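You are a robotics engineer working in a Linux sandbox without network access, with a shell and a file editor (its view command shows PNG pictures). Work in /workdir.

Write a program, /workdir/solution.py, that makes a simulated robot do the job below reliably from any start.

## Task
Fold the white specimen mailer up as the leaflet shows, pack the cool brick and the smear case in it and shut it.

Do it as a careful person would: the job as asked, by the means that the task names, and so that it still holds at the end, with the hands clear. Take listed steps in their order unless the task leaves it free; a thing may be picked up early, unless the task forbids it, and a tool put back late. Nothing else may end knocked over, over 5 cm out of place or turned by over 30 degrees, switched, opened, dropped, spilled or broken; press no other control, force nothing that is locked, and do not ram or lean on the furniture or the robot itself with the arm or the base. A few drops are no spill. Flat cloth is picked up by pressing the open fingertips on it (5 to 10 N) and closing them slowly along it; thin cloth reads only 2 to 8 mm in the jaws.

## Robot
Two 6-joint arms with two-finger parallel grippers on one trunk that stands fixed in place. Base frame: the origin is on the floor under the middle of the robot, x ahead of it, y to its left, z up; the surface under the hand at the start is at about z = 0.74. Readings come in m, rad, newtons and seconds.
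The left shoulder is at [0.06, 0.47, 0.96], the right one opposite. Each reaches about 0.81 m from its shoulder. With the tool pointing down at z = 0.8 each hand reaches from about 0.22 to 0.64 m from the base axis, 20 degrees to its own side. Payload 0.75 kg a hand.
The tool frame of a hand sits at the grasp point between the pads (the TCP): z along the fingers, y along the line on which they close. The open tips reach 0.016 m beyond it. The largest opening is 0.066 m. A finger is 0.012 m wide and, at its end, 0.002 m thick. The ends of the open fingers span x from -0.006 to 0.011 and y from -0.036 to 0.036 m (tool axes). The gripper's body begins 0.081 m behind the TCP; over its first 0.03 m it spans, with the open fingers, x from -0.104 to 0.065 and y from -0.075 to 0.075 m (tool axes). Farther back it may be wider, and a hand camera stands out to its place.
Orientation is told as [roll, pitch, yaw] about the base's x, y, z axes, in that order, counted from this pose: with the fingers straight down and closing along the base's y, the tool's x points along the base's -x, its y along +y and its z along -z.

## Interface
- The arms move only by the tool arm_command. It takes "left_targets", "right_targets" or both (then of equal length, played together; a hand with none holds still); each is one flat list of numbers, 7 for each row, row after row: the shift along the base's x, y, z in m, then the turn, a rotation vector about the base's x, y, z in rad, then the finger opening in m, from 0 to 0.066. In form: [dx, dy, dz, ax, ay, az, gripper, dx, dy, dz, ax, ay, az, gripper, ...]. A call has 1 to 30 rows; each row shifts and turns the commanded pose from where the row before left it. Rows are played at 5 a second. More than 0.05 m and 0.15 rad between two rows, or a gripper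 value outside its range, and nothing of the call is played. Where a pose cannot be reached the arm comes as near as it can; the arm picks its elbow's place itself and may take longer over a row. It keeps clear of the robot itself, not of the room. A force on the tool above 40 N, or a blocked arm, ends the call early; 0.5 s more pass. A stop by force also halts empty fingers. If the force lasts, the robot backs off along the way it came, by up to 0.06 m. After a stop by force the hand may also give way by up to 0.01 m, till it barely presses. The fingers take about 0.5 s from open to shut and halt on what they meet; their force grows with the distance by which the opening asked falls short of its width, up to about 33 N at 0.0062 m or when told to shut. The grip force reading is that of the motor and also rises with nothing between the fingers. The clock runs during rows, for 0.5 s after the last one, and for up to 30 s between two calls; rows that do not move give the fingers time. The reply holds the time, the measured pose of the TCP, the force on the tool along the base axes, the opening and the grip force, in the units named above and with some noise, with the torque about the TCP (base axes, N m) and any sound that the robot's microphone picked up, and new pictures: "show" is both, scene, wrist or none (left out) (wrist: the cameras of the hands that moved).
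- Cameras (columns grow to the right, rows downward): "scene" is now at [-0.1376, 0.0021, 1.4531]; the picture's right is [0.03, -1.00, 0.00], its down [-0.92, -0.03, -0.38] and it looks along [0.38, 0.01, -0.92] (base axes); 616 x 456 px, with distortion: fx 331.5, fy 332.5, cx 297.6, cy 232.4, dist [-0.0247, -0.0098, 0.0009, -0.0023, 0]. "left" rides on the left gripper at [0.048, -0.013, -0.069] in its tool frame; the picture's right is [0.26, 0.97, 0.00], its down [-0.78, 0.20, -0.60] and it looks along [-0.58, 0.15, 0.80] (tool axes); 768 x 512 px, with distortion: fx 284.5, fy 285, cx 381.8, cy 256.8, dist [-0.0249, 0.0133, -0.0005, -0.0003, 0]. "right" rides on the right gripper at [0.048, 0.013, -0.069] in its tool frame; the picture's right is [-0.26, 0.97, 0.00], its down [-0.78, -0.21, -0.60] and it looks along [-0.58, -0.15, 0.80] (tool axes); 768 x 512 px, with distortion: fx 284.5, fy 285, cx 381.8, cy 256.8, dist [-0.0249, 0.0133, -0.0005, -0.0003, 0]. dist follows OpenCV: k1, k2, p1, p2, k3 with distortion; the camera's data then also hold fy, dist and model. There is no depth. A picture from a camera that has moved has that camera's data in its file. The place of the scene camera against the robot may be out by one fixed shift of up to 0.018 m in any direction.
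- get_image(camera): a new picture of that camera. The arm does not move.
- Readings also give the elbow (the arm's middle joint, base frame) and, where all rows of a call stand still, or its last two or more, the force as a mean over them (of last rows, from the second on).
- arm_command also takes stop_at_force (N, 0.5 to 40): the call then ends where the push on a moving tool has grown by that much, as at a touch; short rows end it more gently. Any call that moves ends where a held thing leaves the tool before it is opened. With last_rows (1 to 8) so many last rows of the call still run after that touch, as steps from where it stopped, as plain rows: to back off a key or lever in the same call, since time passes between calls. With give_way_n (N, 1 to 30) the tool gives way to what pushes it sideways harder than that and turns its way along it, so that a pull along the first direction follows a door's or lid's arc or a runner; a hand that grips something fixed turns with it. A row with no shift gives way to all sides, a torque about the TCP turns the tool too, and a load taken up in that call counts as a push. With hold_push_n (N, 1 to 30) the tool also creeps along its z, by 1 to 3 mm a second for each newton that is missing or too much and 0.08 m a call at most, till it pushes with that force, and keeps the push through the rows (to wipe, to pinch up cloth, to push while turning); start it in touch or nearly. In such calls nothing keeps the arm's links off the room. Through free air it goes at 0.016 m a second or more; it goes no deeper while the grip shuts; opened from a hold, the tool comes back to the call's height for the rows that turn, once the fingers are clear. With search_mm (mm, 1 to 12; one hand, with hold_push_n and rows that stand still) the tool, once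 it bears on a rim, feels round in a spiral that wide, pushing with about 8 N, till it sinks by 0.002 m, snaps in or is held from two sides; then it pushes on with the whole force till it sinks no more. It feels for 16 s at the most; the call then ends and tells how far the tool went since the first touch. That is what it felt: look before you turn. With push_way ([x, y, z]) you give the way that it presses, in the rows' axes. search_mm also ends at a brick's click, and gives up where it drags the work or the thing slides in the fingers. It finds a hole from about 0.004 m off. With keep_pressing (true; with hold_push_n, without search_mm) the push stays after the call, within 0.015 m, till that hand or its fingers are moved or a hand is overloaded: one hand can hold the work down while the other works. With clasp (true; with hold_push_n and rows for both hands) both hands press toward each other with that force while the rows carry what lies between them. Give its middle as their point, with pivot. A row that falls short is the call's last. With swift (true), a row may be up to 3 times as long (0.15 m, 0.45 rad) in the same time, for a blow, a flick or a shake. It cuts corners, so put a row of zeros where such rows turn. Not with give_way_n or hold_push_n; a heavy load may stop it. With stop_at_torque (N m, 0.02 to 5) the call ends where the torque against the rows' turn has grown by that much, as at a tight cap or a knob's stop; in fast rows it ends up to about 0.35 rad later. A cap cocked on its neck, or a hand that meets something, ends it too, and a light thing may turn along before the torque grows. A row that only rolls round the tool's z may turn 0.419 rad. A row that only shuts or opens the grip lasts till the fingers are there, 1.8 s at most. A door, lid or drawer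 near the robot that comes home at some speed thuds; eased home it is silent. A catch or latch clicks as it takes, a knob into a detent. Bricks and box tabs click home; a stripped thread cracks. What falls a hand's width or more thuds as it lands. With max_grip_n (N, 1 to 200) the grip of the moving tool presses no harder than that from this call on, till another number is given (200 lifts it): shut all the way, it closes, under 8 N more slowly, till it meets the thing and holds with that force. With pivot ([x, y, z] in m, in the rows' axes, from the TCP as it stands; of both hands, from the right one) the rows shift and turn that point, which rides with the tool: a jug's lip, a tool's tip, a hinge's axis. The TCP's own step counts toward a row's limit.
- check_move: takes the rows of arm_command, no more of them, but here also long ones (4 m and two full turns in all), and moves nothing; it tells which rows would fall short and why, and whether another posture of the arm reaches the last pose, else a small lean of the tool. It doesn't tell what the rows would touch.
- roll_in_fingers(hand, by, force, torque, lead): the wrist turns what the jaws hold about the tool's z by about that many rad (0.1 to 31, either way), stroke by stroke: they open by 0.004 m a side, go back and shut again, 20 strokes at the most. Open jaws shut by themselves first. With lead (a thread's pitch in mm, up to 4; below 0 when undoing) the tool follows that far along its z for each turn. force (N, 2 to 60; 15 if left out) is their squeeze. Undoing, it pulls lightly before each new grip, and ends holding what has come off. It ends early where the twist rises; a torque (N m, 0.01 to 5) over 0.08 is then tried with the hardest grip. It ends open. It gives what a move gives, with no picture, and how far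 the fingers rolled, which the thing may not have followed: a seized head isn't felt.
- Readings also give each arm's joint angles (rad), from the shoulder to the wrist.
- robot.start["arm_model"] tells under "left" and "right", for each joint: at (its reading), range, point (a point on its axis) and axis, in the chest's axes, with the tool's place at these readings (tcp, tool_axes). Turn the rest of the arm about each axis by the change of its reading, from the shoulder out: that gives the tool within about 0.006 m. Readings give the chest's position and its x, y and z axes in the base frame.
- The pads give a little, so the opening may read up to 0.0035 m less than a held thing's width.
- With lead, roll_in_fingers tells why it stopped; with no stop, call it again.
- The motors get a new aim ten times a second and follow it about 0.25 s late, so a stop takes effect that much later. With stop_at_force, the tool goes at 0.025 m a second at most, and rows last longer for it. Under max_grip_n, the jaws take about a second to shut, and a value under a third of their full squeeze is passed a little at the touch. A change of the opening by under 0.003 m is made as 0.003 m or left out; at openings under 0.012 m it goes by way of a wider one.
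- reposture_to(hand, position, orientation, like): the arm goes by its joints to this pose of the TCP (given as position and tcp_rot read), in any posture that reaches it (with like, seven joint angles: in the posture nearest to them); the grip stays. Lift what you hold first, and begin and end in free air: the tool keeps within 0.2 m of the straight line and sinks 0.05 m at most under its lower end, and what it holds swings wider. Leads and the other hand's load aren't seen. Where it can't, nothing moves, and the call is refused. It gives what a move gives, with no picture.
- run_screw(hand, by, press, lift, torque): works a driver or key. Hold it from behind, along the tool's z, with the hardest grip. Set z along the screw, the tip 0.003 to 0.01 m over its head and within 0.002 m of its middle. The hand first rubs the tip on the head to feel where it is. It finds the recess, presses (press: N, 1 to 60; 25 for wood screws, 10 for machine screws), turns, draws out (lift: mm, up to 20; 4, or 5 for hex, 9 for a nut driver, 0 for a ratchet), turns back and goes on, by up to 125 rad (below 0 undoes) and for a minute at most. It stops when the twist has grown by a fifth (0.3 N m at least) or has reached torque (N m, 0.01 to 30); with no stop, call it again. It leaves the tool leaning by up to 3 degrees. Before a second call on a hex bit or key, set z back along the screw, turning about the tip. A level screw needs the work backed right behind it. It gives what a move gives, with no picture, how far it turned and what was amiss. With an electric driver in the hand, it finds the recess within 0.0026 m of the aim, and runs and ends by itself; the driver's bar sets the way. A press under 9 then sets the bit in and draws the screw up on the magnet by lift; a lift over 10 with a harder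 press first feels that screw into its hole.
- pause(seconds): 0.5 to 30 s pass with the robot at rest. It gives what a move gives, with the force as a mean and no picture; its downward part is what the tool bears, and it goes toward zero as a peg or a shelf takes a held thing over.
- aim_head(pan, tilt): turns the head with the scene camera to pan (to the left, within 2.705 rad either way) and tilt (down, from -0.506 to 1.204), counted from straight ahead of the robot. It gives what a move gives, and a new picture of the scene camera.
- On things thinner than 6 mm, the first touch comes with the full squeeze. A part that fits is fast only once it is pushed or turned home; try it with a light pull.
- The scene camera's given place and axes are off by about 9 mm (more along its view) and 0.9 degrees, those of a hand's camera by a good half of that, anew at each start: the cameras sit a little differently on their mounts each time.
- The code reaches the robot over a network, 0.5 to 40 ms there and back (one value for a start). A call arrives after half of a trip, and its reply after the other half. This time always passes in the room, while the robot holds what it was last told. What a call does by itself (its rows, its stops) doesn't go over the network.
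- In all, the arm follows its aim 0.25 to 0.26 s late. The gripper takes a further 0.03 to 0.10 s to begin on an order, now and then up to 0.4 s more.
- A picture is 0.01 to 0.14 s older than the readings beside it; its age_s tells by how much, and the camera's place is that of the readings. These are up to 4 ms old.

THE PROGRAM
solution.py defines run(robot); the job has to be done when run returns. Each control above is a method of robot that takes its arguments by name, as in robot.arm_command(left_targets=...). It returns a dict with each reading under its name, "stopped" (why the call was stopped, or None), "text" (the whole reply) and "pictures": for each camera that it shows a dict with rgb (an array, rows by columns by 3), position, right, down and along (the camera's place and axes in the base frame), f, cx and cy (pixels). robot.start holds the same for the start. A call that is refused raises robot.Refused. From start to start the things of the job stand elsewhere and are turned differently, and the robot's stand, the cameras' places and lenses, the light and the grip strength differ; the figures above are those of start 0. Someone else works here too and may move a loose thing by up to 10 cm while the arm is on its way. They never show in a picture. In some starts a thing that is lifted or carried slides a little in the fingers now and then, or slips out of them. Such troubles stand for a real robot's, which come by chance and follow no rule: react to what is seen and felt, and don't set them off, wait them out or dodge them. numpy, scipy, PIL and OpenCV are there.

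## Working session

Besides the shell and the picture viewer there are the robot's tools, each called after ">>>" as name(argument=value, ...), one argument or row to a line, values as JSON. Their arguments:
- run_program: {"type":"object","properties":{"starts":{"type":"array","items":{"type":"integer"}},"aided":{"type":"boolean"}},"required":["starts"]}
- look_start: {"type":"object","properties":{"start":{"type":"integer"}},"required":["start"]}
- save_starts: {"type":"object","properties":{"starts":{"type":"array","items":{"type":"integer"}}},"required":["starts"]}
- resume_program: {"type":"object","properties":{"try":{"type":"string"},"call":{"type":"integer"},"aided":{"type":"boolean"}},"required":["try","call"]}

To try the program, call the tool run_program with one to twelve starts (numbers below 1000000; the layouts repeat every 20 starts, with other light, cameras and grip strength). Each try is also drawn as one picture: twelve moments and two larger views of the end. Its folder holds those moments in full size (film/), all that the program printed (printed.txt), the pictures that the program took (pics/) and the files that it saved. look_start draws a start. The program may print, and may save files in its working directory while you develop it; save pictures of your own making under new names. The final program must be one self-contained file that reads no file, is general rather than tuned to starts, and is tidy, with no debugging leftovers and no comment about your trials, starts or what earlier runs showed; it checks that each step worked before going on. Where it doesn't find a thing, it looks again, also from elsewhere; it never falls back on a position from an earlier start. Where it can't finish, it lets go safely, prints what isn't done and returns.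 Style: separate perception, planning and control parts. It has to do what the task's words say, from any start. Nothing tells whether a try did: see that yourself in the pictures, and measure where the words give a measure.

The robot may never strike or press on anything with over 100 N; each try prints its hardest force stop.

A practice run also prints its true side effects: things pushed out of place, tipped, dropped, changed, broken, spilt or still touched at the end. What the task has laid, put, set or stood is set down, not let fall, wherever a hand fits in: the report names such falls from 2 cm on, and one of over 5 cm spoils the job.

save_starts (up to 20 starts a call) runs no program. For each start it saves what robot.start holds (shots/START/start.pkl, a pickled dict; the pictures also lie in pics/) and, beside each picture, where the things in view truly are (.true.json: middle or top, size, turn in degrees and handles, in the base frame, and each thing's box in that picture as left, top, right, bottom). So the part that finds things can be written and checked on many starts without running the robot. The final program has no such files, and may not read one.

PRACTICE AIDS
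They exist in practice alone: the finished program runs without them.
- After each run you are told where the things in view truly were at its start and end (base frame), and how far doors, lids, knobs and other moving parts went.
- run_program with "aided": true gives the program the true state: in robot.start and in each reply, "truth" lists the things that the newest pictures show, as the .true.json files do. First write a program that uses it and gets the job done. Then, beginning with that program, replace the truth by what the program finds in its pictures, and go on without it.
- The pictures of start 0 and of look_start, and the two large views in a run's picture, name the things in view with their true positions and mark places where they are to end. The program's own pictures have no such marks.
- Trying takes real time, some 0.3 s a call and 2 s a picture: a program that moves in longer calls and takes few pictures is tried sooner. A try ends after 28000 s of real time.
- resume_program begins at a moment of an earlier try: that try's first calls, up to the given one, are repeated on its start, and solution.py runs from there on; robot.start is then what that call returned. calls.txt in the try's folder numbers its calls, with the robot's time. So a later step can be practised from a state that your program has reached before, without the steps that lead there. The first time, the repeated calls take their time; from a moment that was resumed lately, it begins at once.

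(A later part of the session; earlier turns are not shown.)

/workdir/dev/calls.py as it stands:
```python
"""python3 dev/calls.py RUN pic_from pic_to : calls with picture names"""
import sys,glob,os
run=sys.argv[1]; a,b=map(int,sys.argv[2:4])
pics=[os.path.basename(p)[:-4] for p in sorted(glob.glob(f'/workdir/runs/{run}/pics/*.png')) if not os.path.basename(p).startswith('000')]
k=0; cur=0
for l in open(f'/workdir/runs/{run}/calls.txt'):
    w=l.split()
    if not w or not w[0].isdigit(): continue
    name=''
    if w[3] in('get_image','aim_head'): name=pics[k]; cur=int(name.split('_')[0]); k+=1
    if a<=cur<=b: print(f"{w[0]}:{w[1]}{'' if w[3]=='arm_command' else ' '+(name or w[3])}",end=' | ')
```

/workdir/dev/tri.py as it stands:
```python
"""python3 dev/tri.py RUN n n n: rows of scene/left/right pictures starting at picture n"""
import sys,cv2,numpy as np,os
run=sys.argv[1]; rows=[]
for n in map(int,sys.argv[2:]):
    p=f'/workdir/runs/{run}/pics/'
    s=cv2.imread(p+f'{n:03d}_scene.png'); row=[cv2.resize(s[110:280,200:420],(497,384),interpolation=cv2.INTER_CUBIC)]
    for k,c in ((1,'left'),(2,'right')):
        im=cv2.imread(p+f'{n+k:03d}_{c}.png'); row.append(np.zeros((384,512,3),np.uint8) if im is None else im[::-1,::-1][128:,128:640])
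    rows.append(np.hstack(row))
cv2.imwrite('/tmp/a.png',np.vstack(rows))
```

View /tmp/a.png

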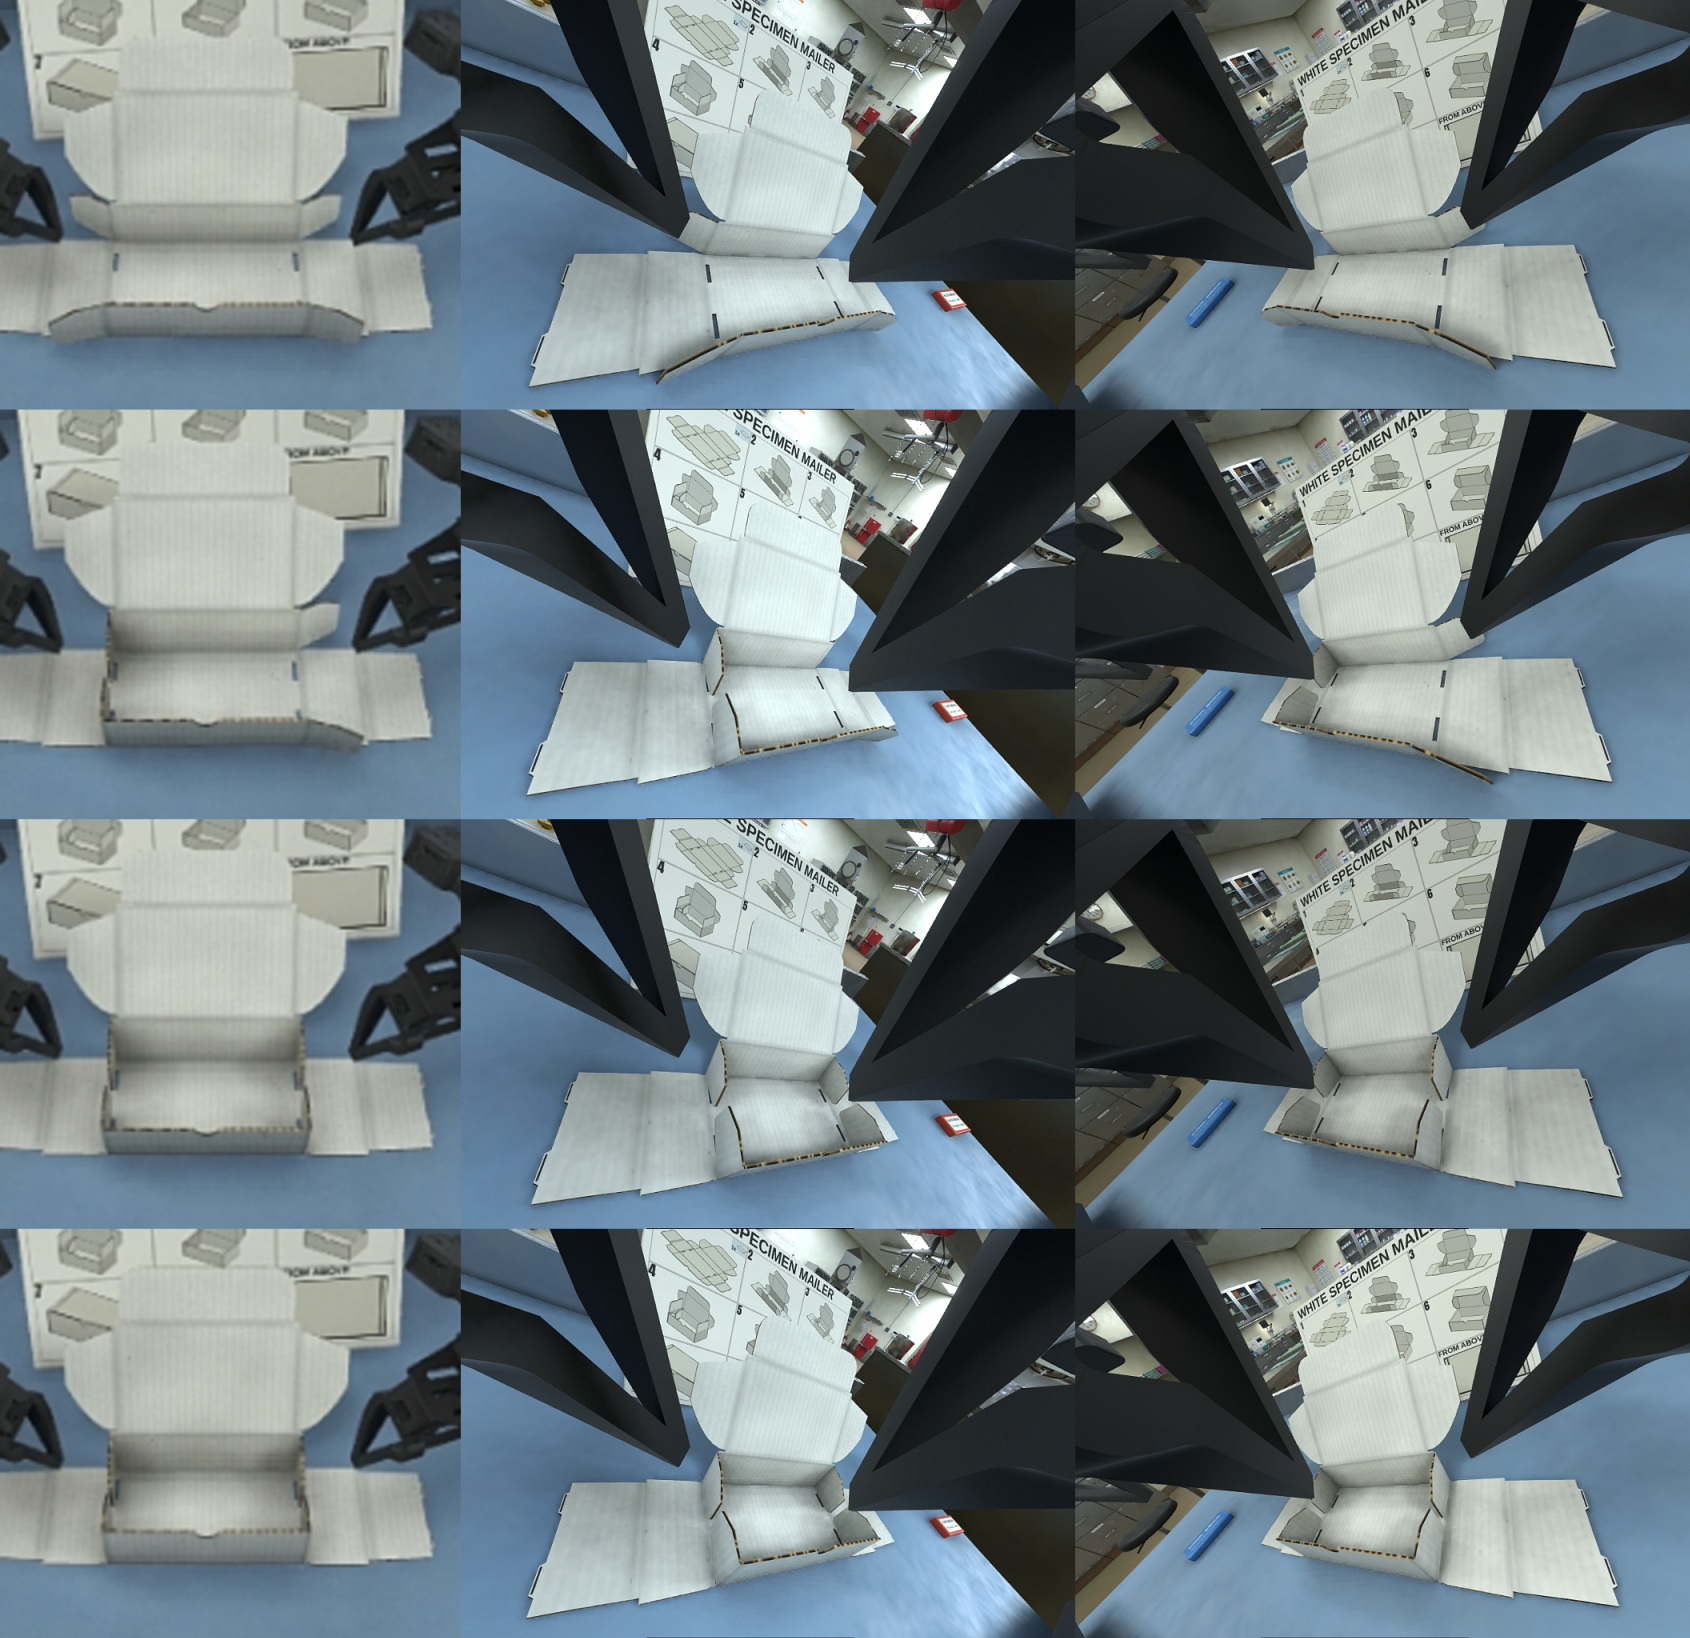

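```bash
cd /workdir && python3 dev/calls.py 095_start314 346 420; python3 dev/tri.py 095_start314 328 346 364
```

```text
310:778.1 346_scene | 311:778.1 347_left | 312:778.2 348_right | 313:787.5 | 314:787.5 350_scene | 315:788.9 | 316:790.5 | 317:793.0 | 318:795.0 | 319:797.1 | 320:803.7 | 321:805.3 | 322:810.8 pause | 323:814.0 | 324:815.1 | 325:816.9 | 326:821.8 | 327:824.0 | 328:824.0 364_scene | 329:824.1 365_left | 330:824.1 366_right | 331:842.4 | 332:842.4 368_scene | 333:843.8 | 334:845.4 | 335:848.0 | 336:849.3 | 337:855.9 | 338:856.8 | 339:864.0 | 340:869.2 | 341:870.6 | 342:876.1 pause | 343:882.7 | 344:885.0 | 345:888.5 pause | 346:895.0 | 347:896.9 | 348:898.3 | 349:900.5 | 350:905.3 | 351:906.5 | 352:912.4 | 353:913.4 | 354:914.5 | 355:917.3 | 356:918.9 | 357:924.4 | 358:925.6 | 359:926.9 | 360:929.9 | 361:931.2 | 362:937.0 | 363:937.9 | 364:940.1 | 365:943.4 | 366:944.5 | 367:950.1 | 368:951.0 | 369:953.0 | 370:956.0 | 371:957.3 | 372:959.2 | 373:962.4 | 374:962.5 412_scene | 375:962.5 413_left | 376:962.5 414_right | 377:974.4 | 378:979.6 | 379:979.6 417_scene | 380:981.0 | 381:982.8 | 382:984.3 | 383:985.9 | 384:991.1 | 385:996.3 | 
```

View /tmp/a.png

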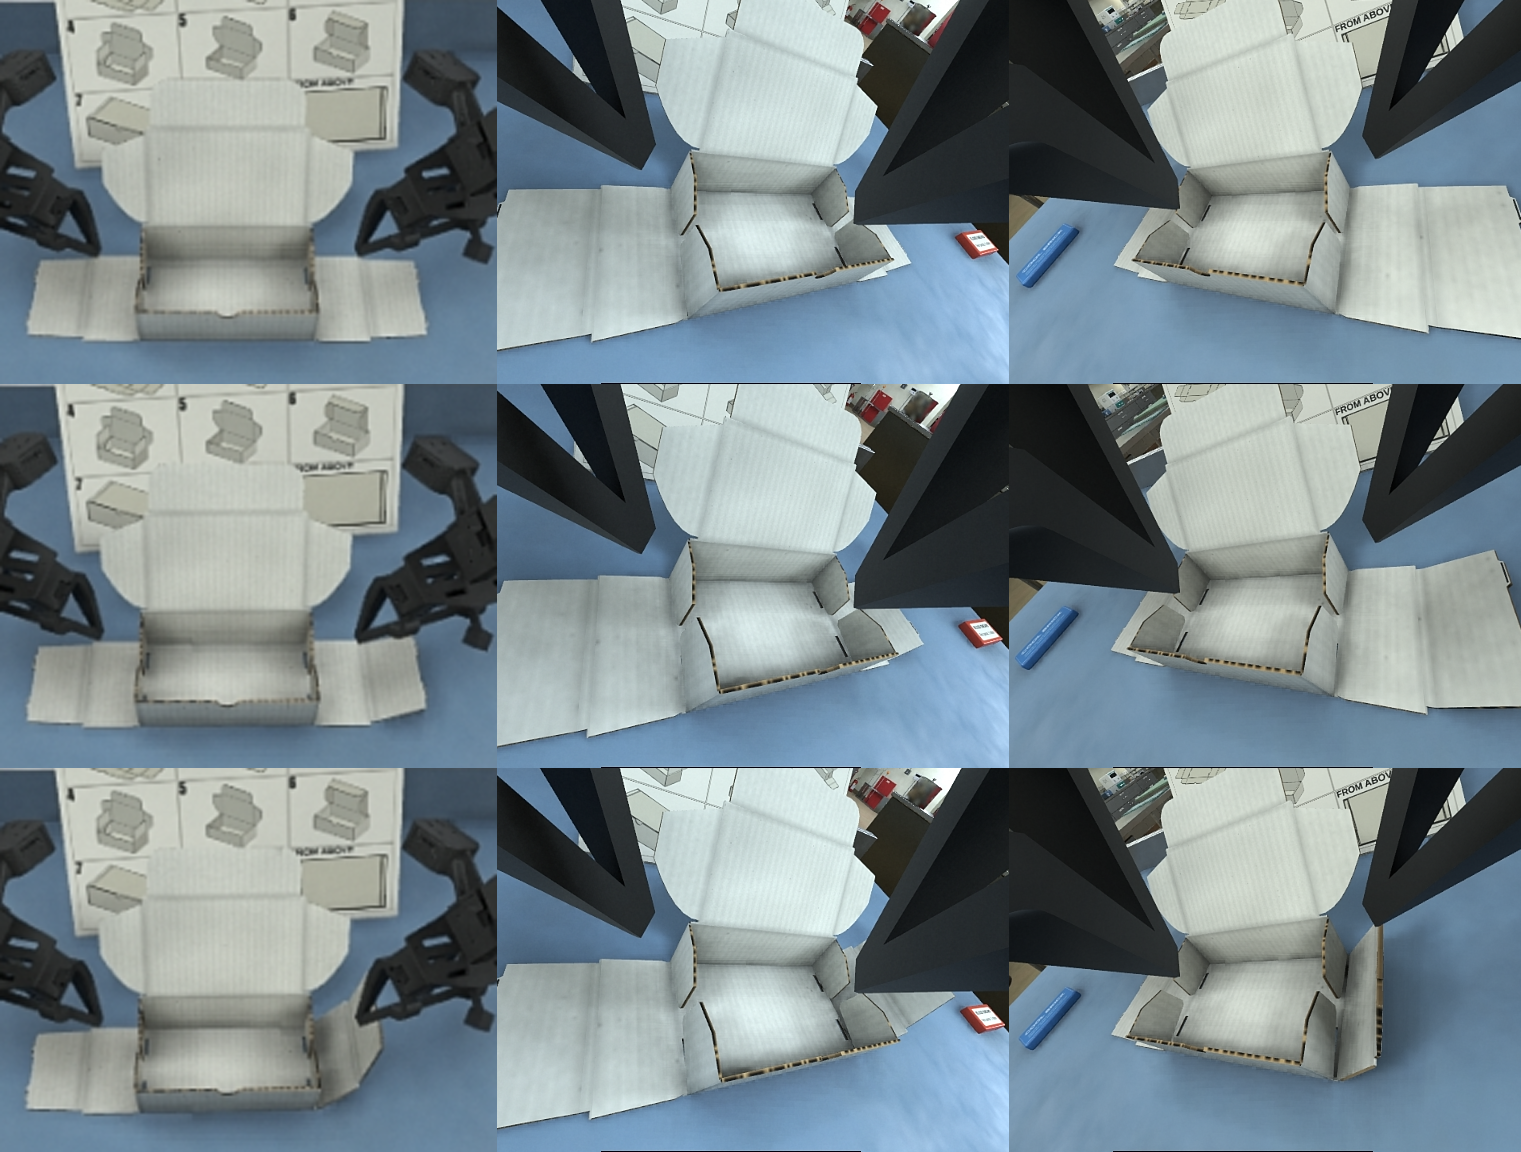

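View /workdir/runs/098_start314/probe.png

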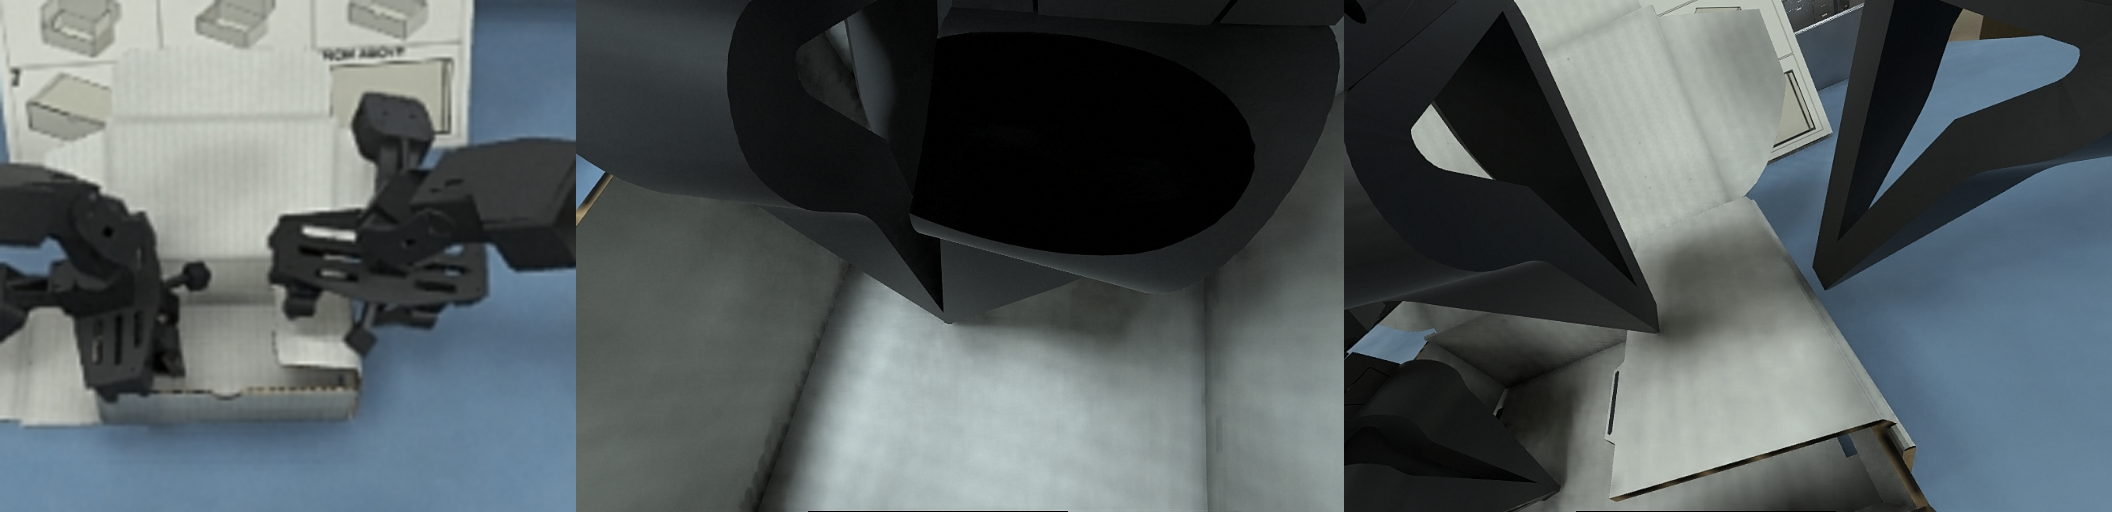

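```bash
cd /workdir && cat src/c_control.py
```

```text
# ======================================================================================
# Control
# ======================================================================================

MOVING_JOINTS = [0, 1, 3, 4, 5, 6]
MOST_ROWS = 30


class Arm:
    """One soft arm: where it is, what it was last told, and how far its joints trail their command."""

    SAG = np.array([0, 2.6, 2.0, 0, 3.0, 0]) * 1e-3            # rad for each N m of weight
    DRAG = np.array([2.5, 3.2, 4.0, 2.6, 3.6, 3.2]) * 1e-3     # rad, against the joint's motion
    STIFFNESS = np.array([60.0, 260, 210, 30, 60, 10])         # N m for each rad
    GIVE = 0.2                                                 # share of the strain that the joints really move
    DRAG_BY_LOAD = np.array([0, 1.4, 1.05, 0, 0, 0]) * 1e-3

    def __init__(self, hand, reply):
        self.hand = hand
        self.read(reply)
        self.aim = self.reading
        self.grip = OPEN
        self.sense = np.zeros(6)
        self.restart()

    def read(self, reply):
        def value(name):
            return np.array(reply[f"{self.hand}_{name}"], float)

        self.reading = Pose(value("position"), Rotation.from_euler("xyz", value("tcp_rot")).as_matrix() @ FINGERS_DOWN)
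        coarse = value("joint angles")[MOVING_JOINTS]
        off = forward(self.hand, coarse)
        error = np.r_[(self.reading.p - off.p) / 0.1e-3, vec_rot(self.reading.R @ off.R.T) / 0.5e-3]
        slopes = jacobian(self.hand, coarse) / np.array([0.1e-3] * 3 + [0.5e-3] * 3)[:, None]
        self.joints = coarse + np.linalg.solve(slopes.T @ slopes + np.eye(6) / 1.5e-3 ** 2, slopes.T @ error)
        self.width, self.force = float(value("width")), value("contact_force")

    def lead(self, q, sense):
        """How far the command must be ahead of joint angles q that are moving in that sense."""
        load = weight_torques(self.hand, q)
        return -self.SAG * load + (self.DRAG + self.DRAG_BY_LOAD * np.abs(load)) * sense

    def softness(self):
        """How far the fingertips sink for each newton of a downward push that nothing bears."""
        return (jacobian(self.hand, self.joints, TIP)[2] ** 2 / self.STIFFNESS).sum()

    def commands(self, joint_path, pushes):
        """The aims that make the joints follow the path while the fingertips push with the given forces."""
        aims = []
        self.travel = np.zeros(6)
        self.holding &= np.allclose(joint_path[-1], self.goal, atol=1e-4)
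        for q, push in zip(joint_path, pushes):
            strain = jacobian(self.hand, q, TIP)[:3].T @ push / self.STIFFNESS
            moved = q + self.GIVE * strain - self.turning_point
            going = (np.abs(moved) > 1.2e-3) | (moved * self.sense > 0)
            sense = np.where(going, np.sign(moved), self.sense)
            self.travel = np.where(sense == self.sense, self.travel, 0) + np.abs(moved) * going
            self.turning_point, self.sense = self.turning_point + moved * going, sense
            aims.append(forward(self.hand, q + self.lead(q, self.sense) + strain))
            self.goal, self.push = q, np.array(push, float)
        return aims

    def restart(self):
        """Plans the next move from where the arm is, not from where it was sent."""
        self.goal, self.turning_point, self.push, self.holding = self.joints, self.joints, np.zeros(3), False

    def halt(self):
        """After a stop the command is the pose then measured, under which the arm has since sagged."""
        load = weight_torques(self.hand, self.joints)
        sagged = np.maximum(self.SAG * np.abs(load) - 0.5 * (self.DRAG + self.DRAG_BY_LOAD * np.abs(load)), 0)
        self.aim = forward(self.hand, self.joints - np.sign(load) * sagged)

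    def learn(self):
        """After a move through free air, corrects the record of the command by where the arm came to rest."""
        told = inverse(self.hand, self.aim, self.joints)
        implied = self.joints + self.lead(self.joints, self.sense)
        if told is None or abs(self.joints[4]) < 0.15:
            self.aim = self.aim.toward(forward(self.hand, implied), 0.5)
        else:
            missed = implied - told
            trust = np.where((self.travel > 6e-3) | (np.abs(missed) > 0.012), 0.85, 0.4)
            self.aim = forward(self.hand, told + trust * missed)
        self.restart()


class Rig:
    """The robot's two arms and its cameras, in true coordinates."""

    def __init__(self, robot):
        self.robot = robot
        self.reply = robot.start
        self.calibration = Calibration()
        self.arms = {hand: Arm(hand, robot.start) for hand in HANDS}
        self.sounds = []

    def take(self, reply):
        self.reply = reply
        for heard in re.findall(r"heard: (.*)", reply["text"]):
            self.sounds += heard.split(", ")
        for arm in self.arms.values():
            arm.read(reply)

    def joints(self, hand):
        return self.calibration.true_joints(hand, self.arms[hand].joints)

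    def tool(self, hand):
        return forward(hand, self.joints(hand))

    def goal(self, hand):
        return forward(hand, self.calibration.true_joints(hand, self.arms[hand].goal))

    def look(self, camera):
        picture = self.robot.get_image(camera=camera)["pictures"][camera]
        arm = self.arms.get(camera)
        view = View(camera, picture, arm.joints, arm.reading) if arm else View(camera, picture)
        view.pose = view.expected = self.calibration.camera_pose(view)
        view.hands = {hand: (self.tool(hand), self.arms[hand].width) for hand in HANDS}
        return view

    def solve_path(self, hand, poses):
        path, q = [], self.joints(hand)
        for pose in poses:
            q = inverse(hand, pose, q)
            if q is None or joint_margin(self.calibration.read_joints(hand, q)) < 0.02:
                raise Setback(f"the {hand} hand cannot reach {np.round(pose.p, 3)}")
            path.append(q)
        return path

    def play(self, joint_paths, grips=None, free=True, pushes=None, **options):
        """Plays paths of true joint angles, one entry a row; `grips` holds an opening or one for each row."""
        count = max(len(path) for path in joint_paths.values())
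        rows = {}
        for hand, path in joint_paths.items():
            arm = self.arms[hand]
            path = [self.calibration.read_joints(hand, q) for q in path]
            grip = np.atleast_1d((grips or {}).get(hand, arm.grip))
            aims = arm.commands(path, np.broadcast_to((pushes or {}).get(hand, np.zeros(3)), (len(path), 3)))
            rows[hand] = [(aims[min(k, len(aims) - 1)], grip[min(k, len(grip) - 1)]) for k in range(count)]
        self.run_rows(rows, options)
        if free:
            for hand in joint_paths:
                self.arms[hand].learn()

    def run_rows(self, rows, options):
        """Sends rows of (aim, opening), going on after stops that mean no harm."""
        stops = 0
        while len(next(iter(rows.values()))):
            rows = self.within_limits(rows)
            count = len(next(iter(rows.values())))
            resting = {hand: [(arm.aim, arm.grip)] * count for hand, arm in self.arms.items() if hand not in rows}
            before = {hand: arm.reading for hand, arm in self.arms.items()}
            played = MOST_ROWS
            trouble = self.send({hand: part[:played] for hand, part in rows.items()}, options)
            if trouble:
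                stop = re.search(r"row (\d+) \((left|right) hand\)", trouble)
                stops += 1 if "held thing left" in trouble else 4
                if stop is None or stops > 12 or not self.harmless(trouble, stop.group(2), before):
                    for arm in self.arms.values():
                        arm.restart()
                    raise Setback(trouble.split(";")[0])
                played, rows = int(stop.group(1)) - 1, {**rows, **resting}
            rows = {hand: part[played:] for hand, part in rows.items()}

    def harmless(self, trouble, hand, before):
        """Whether a stop came of card slipping between the jaws, or of a jolt to a hand that only holds the work down."""
        arm = self.arms[hand]
        jolt = "force on the tool" in trouble and arm.holding and arm.reading.near(before[hand], 4 * MM, 0.03)
        return jolt or "held thing left" in trouble

    def within_limits(self, rows):
        """Splits rows that are too long for the robot."""
        split = {hand: [] for hand in rows}
        before = {hand: self.arms[hand].aim for hand in rows}
        for step in zip(*rows.values()):
            step = dict(zip(rows, step))
            parts = max(int(np.max(np.divide(before[hand].gap(aim), (0.048, 0.145)))) + 1
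                        for hand, (aim, _) in step.items())
            for hand, (aim, grip) in step.items():
                split[hand] += [(before[hand].toward(aim, (k + 1) / parts), grip) for k in range(parts)]
                before[hand] = aim
        return split

    def send(self, rows, options):
        """Sends one call's rows, and gives the reason if they were not played as asked."""
        targets, last = {}, {}
        for hand, part in rows.items():
            flat, before = [], self.arms[hand].aim
            for aim, grip in part:
                flat += [*(aim.p - before.p), *vec_rot(aim.R @ before.R.T), np.clip(grip, 0, OPEN)]
                before = aim
            targets[f"{hand}_targets"], last[hand] = [float(x) for x in flat], (before, float(flat[-1]))
        try:
            self.take(self.robot.arm_command(show="none", **targets, **options))
        except self.robot.Refused as refusal:
            return f"a move was refused: {refusal}"
        for hand in rows:
            self.arms[hand].aim, self.arms[hand].grip = last[hand]
        short = [hand for hand in rows if f"{hand} hand out of reach" in self.reply["text"]]
        for hand in HANDS if self.reply["stopped"] else short:
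            self.arms[hand].halt()
        return self.reply["stopped"] or (f"the {short[0]} hand fell short" if short else None)

    def follow(self, paths, grips=None, step=4 * MM, free=False, pushes=None, **options):
        """Leads the hands in straight lines through their lists of poses, in step with each other.

        `grips` and `pushes` hold one value for a hand, or one for each of its poses.
        """
        count = max(len(path) for path in paths.values())

        def padded(values):
            return list(values) + [values[-1]] * (count - len(values))

        knots = {hand: [(self.goal(hand), self.arms[hand].grip, self.arms[hand].push)] + list(zip(
            padded(path), padded(np.atleast_1d((grips or {}).get(hand, self.arms[hand].grip))),
            padded(np.reshape((pushes or {}).get(hand, np.zeros(3)), (-1, 3))))) for hand, path in paths.items()}
        dense = {hand: [] for hand in paths}
        for k in range(count):
            parts = max(int(np.max(np.divide(own[k][0].gap(own[k + 1][0]), (step, min(0.13, 9 * step))))) + 1
                        for own in knots.values())
            for hand, own in knots.items():
                (pose, grip, push), (next_pose, next_grip, next_push) = own[k:k + 2]
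                dense[hand] += [(pose.toward(next_pose, s), grip + s * (next_grip - grip), push + s * (next_push - push))
                                for s in np.arange(1, parts + 1) / parts]
        self.play({hand: self.solve_path(hand, [row[0] for row in rows]) for hand, rows in dense.items()},
                  {hand: [row[1] for row in rows] for hand, rows in dense.items()}, free,
                  {hand: [row[2] for row in rows] for hand, rows in dense.items()}, **options)

    def swing(self, hand, joint_path, opening):
        """Swings a hand through free air along a path of joint angles, easing into its end."""
        tail = [joint_path[-2] + share * (joint_path[-1] - joint_path[-2]) for share in (0.7, 1.0)]
        self.play({hand: joint_path[1:-1] + tail}, {hand: opening})

    def grip(self, openings, rows=3, **options):
        self.run_rows({hand: [(self.arms[hand].aim, width)] * rows for hand, width in openings.items()}, options)
```

```bash
cd /workdir && cat src/d_plan.py
```

```text
# ======================================================================================
# Planning
# ======================================================================================

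EASY = 0.25     # rad: an arm that stays so far from its limits moves freely


def rpy_pose(position, roll, pitch, yaw):
    return Pose(position, rot_z(yaw) @ rot_y(pitch) @ rot_x(roll) @ FINGERS_DOWN)


def parked(hand):
    return rpy_pose((0.30, 0.40 * SIDE[hand], 1.0), 0, 0, 0)


def attitude(lean_u, lean_v, yaw):
    """Fingers down, turned by `yaw`, with the wrist leaning toward u and v; all in degrees.

    At no yaw the fingers close along v and the camera is on the robot's side.
    """
    return rot_vec(np.radians([-lean_v, lean_u, 0])) @ rot_z(np.radians(yaw)) @ FINGERS_DOWN


def lowest_corner(R, opening=0.0, outward=None):
    """The lowest corner of the fingertips (tool frame); of one pad only if the way `outward` to it is given."""
    sides = (1, -1) if outward is None else (np.sign(R[:, 1] @ outward),)
    across = opening / 2 + (TIP_THICKNESS if outward is None else 0)
    corners = np.array([(x, s * across, TIP[2]) for x in TIP_EDGES for s in sides])
    return corners[np.argmin(corners @ R[2])]


def placed(point, R, contact=TIP):
    """The tool pose that has `contact` (tool frame) at `point`."""
    return Pose(np.asarray(point, float) - R @ contact, R)


def survey_poses(hand, blank):
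    """Hand poses from which the camera sees the blank, in postures that differ in every joint."""
    s = SIDE[hand]
    shift = np.clip(s * blank.p[1], -0.02, 0.12)
    spots = [(0.30, 0.10, 0.93, 0, 0, 0.5), (0.33, 0.08, 0.92, -0.6, 0, 0), (0.30, 0.08, 0.84, -0.15, -0.3, -0.3),
             (0.36, 0.24, 0.87, -0.55, 0, -1.57), (0.33, 0.15, 0.96, 0.1, 0.2, -1.57),
             (0.44, 0.17, 0.90, -0.2, 0.3, -2.1), (0.40, 0.14, 0.92, -0.3, 0, -2.8)]
    return [rpy_pose((x, s * (y + shift), z), s * roll, pitch, s * yaw) for x, y, z, roll, pitch, yaw in spots]


def watching(hand):
    """A hand's pose, in the mailer's frame, from which its camera sees all of the mailer."""
    s = SIDE[hand]
    return placed(mm(-65, 140 * s, 175), attitude(-8, 32 * s, -30 * s))


def touching(point, R, opening=0.0):
    """The tool pose with the middle of the fingertips over `point` and their lowest corner at its height."""
    pose = placed(point, R)
    return pose.shifted((0, 0, point[2] - (pose @ lowest_corner(R, opening))[2]))


def ease(hand, pose):
    """How far an arm stays from its limits at a pose."""
    q = inverse(hand, pose)
    return -1.0 if q is None else min(joint_margin(q), q[4] - 0.1, q[2] - 0.3)


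def block_grips(hand):
    """A hand's poses in the frame of a flat block: across its upper half, leaning along it."""
    s = SIDE[hand]
    return [Pose(R=rot_z(turn)) @ touching(mm(0, 0, 4.5), attitude(0, lean * s, -90 * s), OPEN)
            for lean in (16, 24, 8, 3) for turn in (-np.pi / 2, np.pi / 2)]


def fingertip_poses(hand, item):
    """A shut hand's poses with its tip on an item, the most upright ones first."""
    s = SIDE[hand]
    leans = sorted(product((0, 15, -15, 30, -30, 45, -45), (10, 30, -10, 45, -30)), key=np.linalg.norm)
    spots = [(0, 0, 1), (0.2, 0, 1), (-0.2, 0, 1), (0, 0.33, 1), (0, -0.33, 1), (0.38, 0, 1), (-0.38, 0, 1)]
    return [touching(item.pose @ (spot * item.size), attitude(lean_u, lean_v * s, yaw * s))
            for spot in spots for lean_u, lean_v in leans for yaw in (-90, -135, -45, 0)]


def dragging_poses(hand, angles):
    """A shut hand's poses in the mailer's frame with its tip on the side flap if that is flat, and else on the base."""
    s = SIDE[hand]
    v = 125 if angles[f"{hand} outer"] < 10 else 37
    spots = [(30, 8), (10, 0), (-12, -8)] if angles["front"] < 10 else [(-12, -8), (0, 0)]
    if angles["back"] < 15:
        spots += [(42, 20), (46, 30), (-35, -15)]
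    return [touching(mm(u, s * v, CARD / MM), attitude(lean, s * out, 90 * s)) for out in (17, 28) for u, lean in spots]


def easiest(room, frames, poses, opening):
    """The first of the poses that, in each of the frames, is easy for the arm and clear for the hand; None if none will do."""
    def comfort(pose):
        reach = min(EASY, *(ease(room.hand, pose.shifted((0, 0, z))) for z in (0, 0.08)))
        return reach if reach > 0.13 and room.gap(inverse(room.hand, pose), opening) > 0 else 0

    best, most = None, 0
    for pose in poses:
        least = min(comfort(frame @ pose) for frame in frames)
        if least > most:
            best, most = pose, least
        if most == EASY:
            break
    return best


def lookout_poses(hand):
    """Hand poses from which the camera sees, between them, all of the hand's half of the table."""
    s = SIDE[hand]
    return [rpy_pose((x, s * y, 0.98), 0, 0, s * yaw)
            for x, y, yaw in ((0.30, 0.40, 0), (0.33, 0.30, -1.5), (0.36, 0.12, -1.6), (0.40, 0.30, -2.8))]


# ---- touching the card ----

def against(angles, name, spot, R, opening=0.0, finger=None):
    """The tool pose with a fingertip at `spot` (u, v in mm) of a panel's outer face, backed off till it only touches.

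    All is in the mailer's frame. With an open hand, `finger` points from its middle to the finger that touches.
    """
    panel = panel_poses(angles)[name]
    outward = -panel.R[:, 2]
    sides = (1, -1) if finger is None else (int(np.sign(R[:, 1] @ finger)),)
    tips = np.array([(x, s * (opening / 2 + y), TIP[2]) for x in TIP_EDGES for s in sides for y in (0, TIP_THICKNESS)])
    pose = placed(panel @ mm(*spot, 0), R, tips.mean(0))
    points = pose.inverse() @ (panel @ (panel_points(name) * (1, 1, 0)))
    fingers = hand_solids("left", round(opening / MM))
    depths = [fingers[(1 - s) // 2].last_exit(points, -R.T @ outward) for s in sides]
    return pose.shifted(max(*depths, ((tips.mean(0) - tips) @ R.T @ outward).max()) * outward)


def under_edge(angles, name, spot, R, opening, finger, depth=0.0):
    """The tool pose with one pad on the lower rim of a panel at `spot`, `depth` from the pad's tip."""
    return placed(panel_poses(angles)[name] @ mm(*spot, 0), R, lowest_corner(R, opening, finger) - (0, 0, depth))


def wing_pinch(back, lid, twist=0, wing=0, front=0, depth=30, ramp=0, opening=CARD):
    """The right hand's pose round the lid's right wing, with the mailer tipped over its front crease by `front`."""
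    poses = panel_poses({"back": back, "lid": lid, "right wing": wing, "front": front})
    pad = np.array([TIP[0], -opening / 2, TIP[2] - depth * MM])
    pose = poses["front"].inverse() @ poses["right wing"] @ placed(mm(178, -136.6, 0), attitude(0, ramp - 90, 0), pad)
    return pose @ Pose(R=rot_z(np.radians(twist)))


def front_push(angle, lean, opening):
    """The right hand's pose with its near pad on the outside of the front wall."""
    wall, R = panel_poses({"front": angle})["front"], rot_y(np.radians(lean)) @ attitude(0, -12, 90)
    corner = lowest_corner(R, opening, (-1, 0, 0))
    pose, side = placed(wall @ mm(-101, 40, 0), R, corner), np.sign(corner[1])
    overlap = side * (pose.inverse() @ (wall @ mm(-114.7, 40, 0)))[1] - opening / 2
    return pose.shifted(max(overlap, 0) * side * R[:, 1])


def wall_grip(hand, height, rock=0):
    """A hand's pose astride its side wall, with the fingertips at that height (mm), rocked inward by so many degrees."""
    s = SIDE[hand]
    middle = mm(-5, 95 * s, (60 + height) / 2)
    return Pose(middle, rot_x(np.radians(s * rock))) @ placed(mm(0, 0, (height - 60) / 2), attitude(-18, 0, 0))


def flap_angles(side, outer, top, inner):
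    return {f"{side} outer": outer, f"{side} top": top, f"{side} inner": inner}


def between(knots, parts):
    """The rows of a table with evenly spaced rows put in."""
    knots = np.array(knots, float)
    return np.vstack([knots[:1]] + [np.linspace(a, b, parts + 1)[1:] for a, b in zip(knots, knots[1:])])


# ---- keeping clear ----

class Room:
    """What a hand and its load must keep clear of: the furniture, the given points, and the other hand."""

    def __init__(self, hand, points, other_joints, other_opening, load=None):
        self.hand = hand
        self.carried = [load.solid()] if load else []
        other = hand_skin(OTHER[hand], forward(OTHER[hand], other_joints), other_opening)
        self.points = np.vstack([points, other])
        self.margins = np.r_[np.full(len(points), CARD / 2), np.full(len(other), 12 * MM)]

    def gap(self, q, opening):
        tool, joints, _ = arm_chain(self.hand, q)
        solids = hand_solids(self.hand, round(opening / MM)) + self.carried
        x, _, z = (tool @ np.vstack([solid.skin for solid in solids])).T
        leaflet = (LEAFLET_FOOT - x) * np.cos(LEAFLET_LEAN) + (z - TABLE_Z) * np.sin(LEAFLET_LEAN)
        gaps = [z.min() - TABLE_Z, np.maximum(x - PLATFORM_FRONT, z - PLATFORM_TOP).min(),
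                np.maximum(leaflet, z - LEAFLET_TOP).min()]
        elbow, forearm = joints[2], joints[3] - joints[2]
        along = np.clip((self.points - elbow) @ forearm / FOREARM ** 2, 0, 1)
        gaps.append(np.linalg.norm(self.points - elbow - along[:, None] * forearm, axis=1).min() - FOREARM_RADIUS)
        local = tool.inverse() @ self.points
        near = np.linalg.norm(local - (0, 0, -0.1), axis=1) < 0.19
        if near.any():
            gaps += [(solid.distances(local[near]) - self.margins[near]).min() for solid in solids]
        return min(gaps)


def joint_line(start, end):
    """Joint angles from `start` (left out) to `end`, one row apart."""
    count = 1 + int(np.max(np.abs(end - start) / (0.05, 0.06, 0.08, 0.12, 0.1, 0.12)))
    return list(np.linspace(start, end, count + 1)[1:])


def plan_transit(room, start, end, opening):
    """The shortest of several joint paths from `start` to `end` that keeps well clear of everything."""
    hand = room.hand

    def escapes(q):
        pose = forward(hand, q)
        shifts = [(0, 0, rise) for rise in (0.04, 0.09, 0.16)]
        shifts += [-back * pose.R[:, 2] for back in (0.05, 0.11)]
        shifts += [(-back, SIDE[hand] * out, rise) for back in (0, 0.05) for out, rise in ((0.08, 0.08), (0.15, 0.14))]
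        found = [inverse(hand, pose.shifted(shift)) for shift in shifts]
        return [[]] + [[via] for via in found if via is not None and joint_margin(via) > 0.08 and via[4] > 0.2]

    ends = [(forward(hand, q).p, room.gap(q, opening)) for q in (start, end)]
    known = {}

    def spare(a, b):
        """By how much the line from a to b has more room than is asked for; less is asked near the path's ends."""
        key = a.tobytes() + b.tobytes()
        if key not in known:
            known[key] = 0.0
            for q in joint_line(a, b):
                place = forward(hand, q).p
                asked = min([18 * MM] + [gap - 3 * MM + 0.15 * np.linalg.norm(place - p) for p, gap in ends])
                known[key] = min(known[key], room.gap(q, opening) - asked)
                if known[key] < -12 * MM:
                    break
        return known[key]

    aside = inverse(hand, parked(hand))
    routes = [[start, *out, *middle, *back, end] for out in escapes(start) for back in escapes(end) for middle in ([], [aside])]
    routes.sort(key=lambda route: sum(len(joint_line(a, b)) + 2 for a, b in zip(route, route[1:])))
    best, most = None, -12 * MM
    for route in routes:
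        least = 0.0
        for a, b in zip(route, route[1:]):
            least = min(least, spare(a, b))
            if least <= most:
                break
        if least > most:
            best, most = route, least
        if most >= 0:
            break
    if best is None:
        raise Setback(f"no free way for the {hand} hand")
    return [start] + [q for a, b in zip(best, best[1:]) for q in joint_line(a, b)]
```

>>> resume_program(
  try="095_start314",
  call=299,
  aided=true,
)

```text
start 314: the program ran to its end; ended at 755 s after 3 calls; force stops 0; side effects: post box is still touched; picture: runs/100_start314/film.png
truly, at the start (base frame, m): white specimen mailer middle [0.302, 0.115, 0.741], turned -104.0 degrees; cool brick middle [0.361, 0.418, 0.748], turned -9.0 degrees; white specimen mailer inside top [0.306, 0.114, 0.743], turned -104.0 degrees; smear case middle [0.296, -0.358, 0.748], turned -58.0 degrees; white specimen mailer left inner wall middle [0.347, 0.302, 0.741], turned to 0.0 degrees (shut 90.0, open 0.0); white specimen mailer left wall top middle [0.339, 0.271, 0.741], turned to 0.0 degrees (shut 90.0, open 0.0); white specimen mailer right wall top middle [0.264, -0.04, 0.741], turned to 0.0 degrees (shut 90.0, open 0.0); white specimen mailer right outer wall middle [0.272, -0.009, 0.741], turned to -0.0 degrees (shut 90.0, open 0.0); white specimen mailer left back ear middle [0.412, 0.212, 0.741], turned to 0.0 degrees (shut 90.0, open 0.0); white specimen mailer right inner wall middle [0.257, -0.071, 0.741], turned to 0.0 degrees (shut 90.0, open 0.0); white specimen mailer right back ear middle [0.356, -0.021, 0.741], turned to 0.0 degrees (shut 90.0, open 0.0); white specimen mailer left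 outer wall middle [0.332, 0.239, 0.741], turned to -0.0 degrees (shut 90.0, open 0.0); white specimen mailer right front ear middle [0.192, 0.018, 0.741], turned to -0.0 degrees (shut 90.0, open 0.0); white specimen mailer left lid wing middle [0.493, 0.181, 0.741], turned to 0.0 degrees (shut 90.0, open 0.0); white specimen mailer right lid wing middle [0.442, -0.03, 0.741], turned to 0.0 degrees (shut 90.0, open 0.0); white specimen mailer back wall middle [0.385, 0.095, 0.741], turned to -0.0 degrees (shut 90.0, open 0.0)
truly, at the end (base frame, m): white specimen mailer middle [0.406, -0.001, 0.741], turned -91.0 degrees; cool brick middle [0.361, 0.418, 0.748], turned -9.0 degrees; white specimen mailer inside top [0.41, -0.001, 0.743], turned -91.0 degrees; smear case middle [0.356, -0.441, 0.748], turned -90.0 degrees; white specimen mailer right inner wall middle [0.403, -0.193, 0.742], turned to -0.0 degrees (shut 90.0, open 0.0); white specimen mailer left front ear middle [0.374, 0.094, 0.77], turned to 90.1 degrees (shut 90.0, open 0.0); white specimen mailer front wall middle [0.348, 0.0, 0.77], turned to 87.4 degrees (shut 90.0, open 0.0); white specimen mailer right wall top middle [0.403, -0.161, 0.742], turned to 0.2 degrees (shut 90.0, open 0.0); white specimen mailer left back ear middle [0.439, 0.093, 0.769], turned to 91.3 degrees (shut 90.0, open 0.0); white specimen mailer left outer wall middle [0.408, 0.126, 0.742], turned to 0.0 degrees (shut 90.0, open 0.0); white specimen mailer back wall middle [0.463, -0.002, 0.771], turned to 89.5 degrees (shut 90.0, open 0.0); white specimen mailer right outer wall middle [0.404, -0.129, 0.742], turned to 0.0 degrees (shut 90.0, open 0.0); white specimen mailer left wall top middle [0.408, 0.159, 0.742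], turned to -0.4 degrees (shut 90.0, open 0.0); white specimen mailer right front ear middle [0.371, -0.095, 0.77], turned to 90.7 degrees (shut 90.0, open 0.0); white specimen mailer right back ear middle [0.436, -0.096, 0.769], turned to 91.3 degrees (shut 90.0, open 0.0); white specimen mailer lid middle [0.491, -0.002, 0.847], turned to -30.6 degrees (shut 90.0, open 0.0)
truly, parts that move: white specimen mailer left inner wall turns from 90 (shut) to 0 (open) degrees: 0 at the start, 0 to 1.6 on the way, 0.3 at the end; white specimen mailer left wall top turns from 90 (shut) to 0 (open) degrees: 0 at the start, -0.4 to 0.9 on the way, -0.4 at the end; white specimen mailer right wall top turns from 90 (shut) to 0 (open) degrees: 0 at the start, 0 to 0.2 on the way, 0.2 at the end; white specimen mailer right outer wall turns from 90 (shut) to 0 (open) degrees: -0 at the start, -0 to 1.8 on the way, 0 at the end; white specimen mailer left back ear turns from 90 (shut) to 0 (open) degrees: 0 at the start, -69.7 to 153.2 on the way, 91.3 at the end; white specimen mailer right inner wall turns from 90 (shut) to 0 (open) degrees: 0 at the start, 0 to 0 on the way, -0 at the end; white specimen mailer right back ear turns from 90 (shut) to 0 (open) degrees: 0 at the start, -69.7 to 153.2 on the way, 91.3 at the end; white specimen mailer left outer wall turns from 90 (shut) to 0 (open) degrees: -0 at the start, -3.2 to 1.5 on the way, 0 at the end
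{'RI': -0.0, 'LFE': 90.1, 'front': 87.4, 'RT': 0.2, 'LBE': 91.3, 'LO': 0.0, 'back': 89.5, 'RO': 0.0, 'LT': -0.4, 'RFE': 90.7, 'RBE': 91.3, 'lid': -30.6}
box [405.6  -1.  740. ] -0.9220043995894832
left tip [-16.9   38.09   4.22] F [1.1, -0.6, 18.9] w 0.0 gf 22.1
right tip [  -4.09 -207.28   27.33] F [-3.9, -2.3, 0.8] w 0.0399 gf 0.2
None
```

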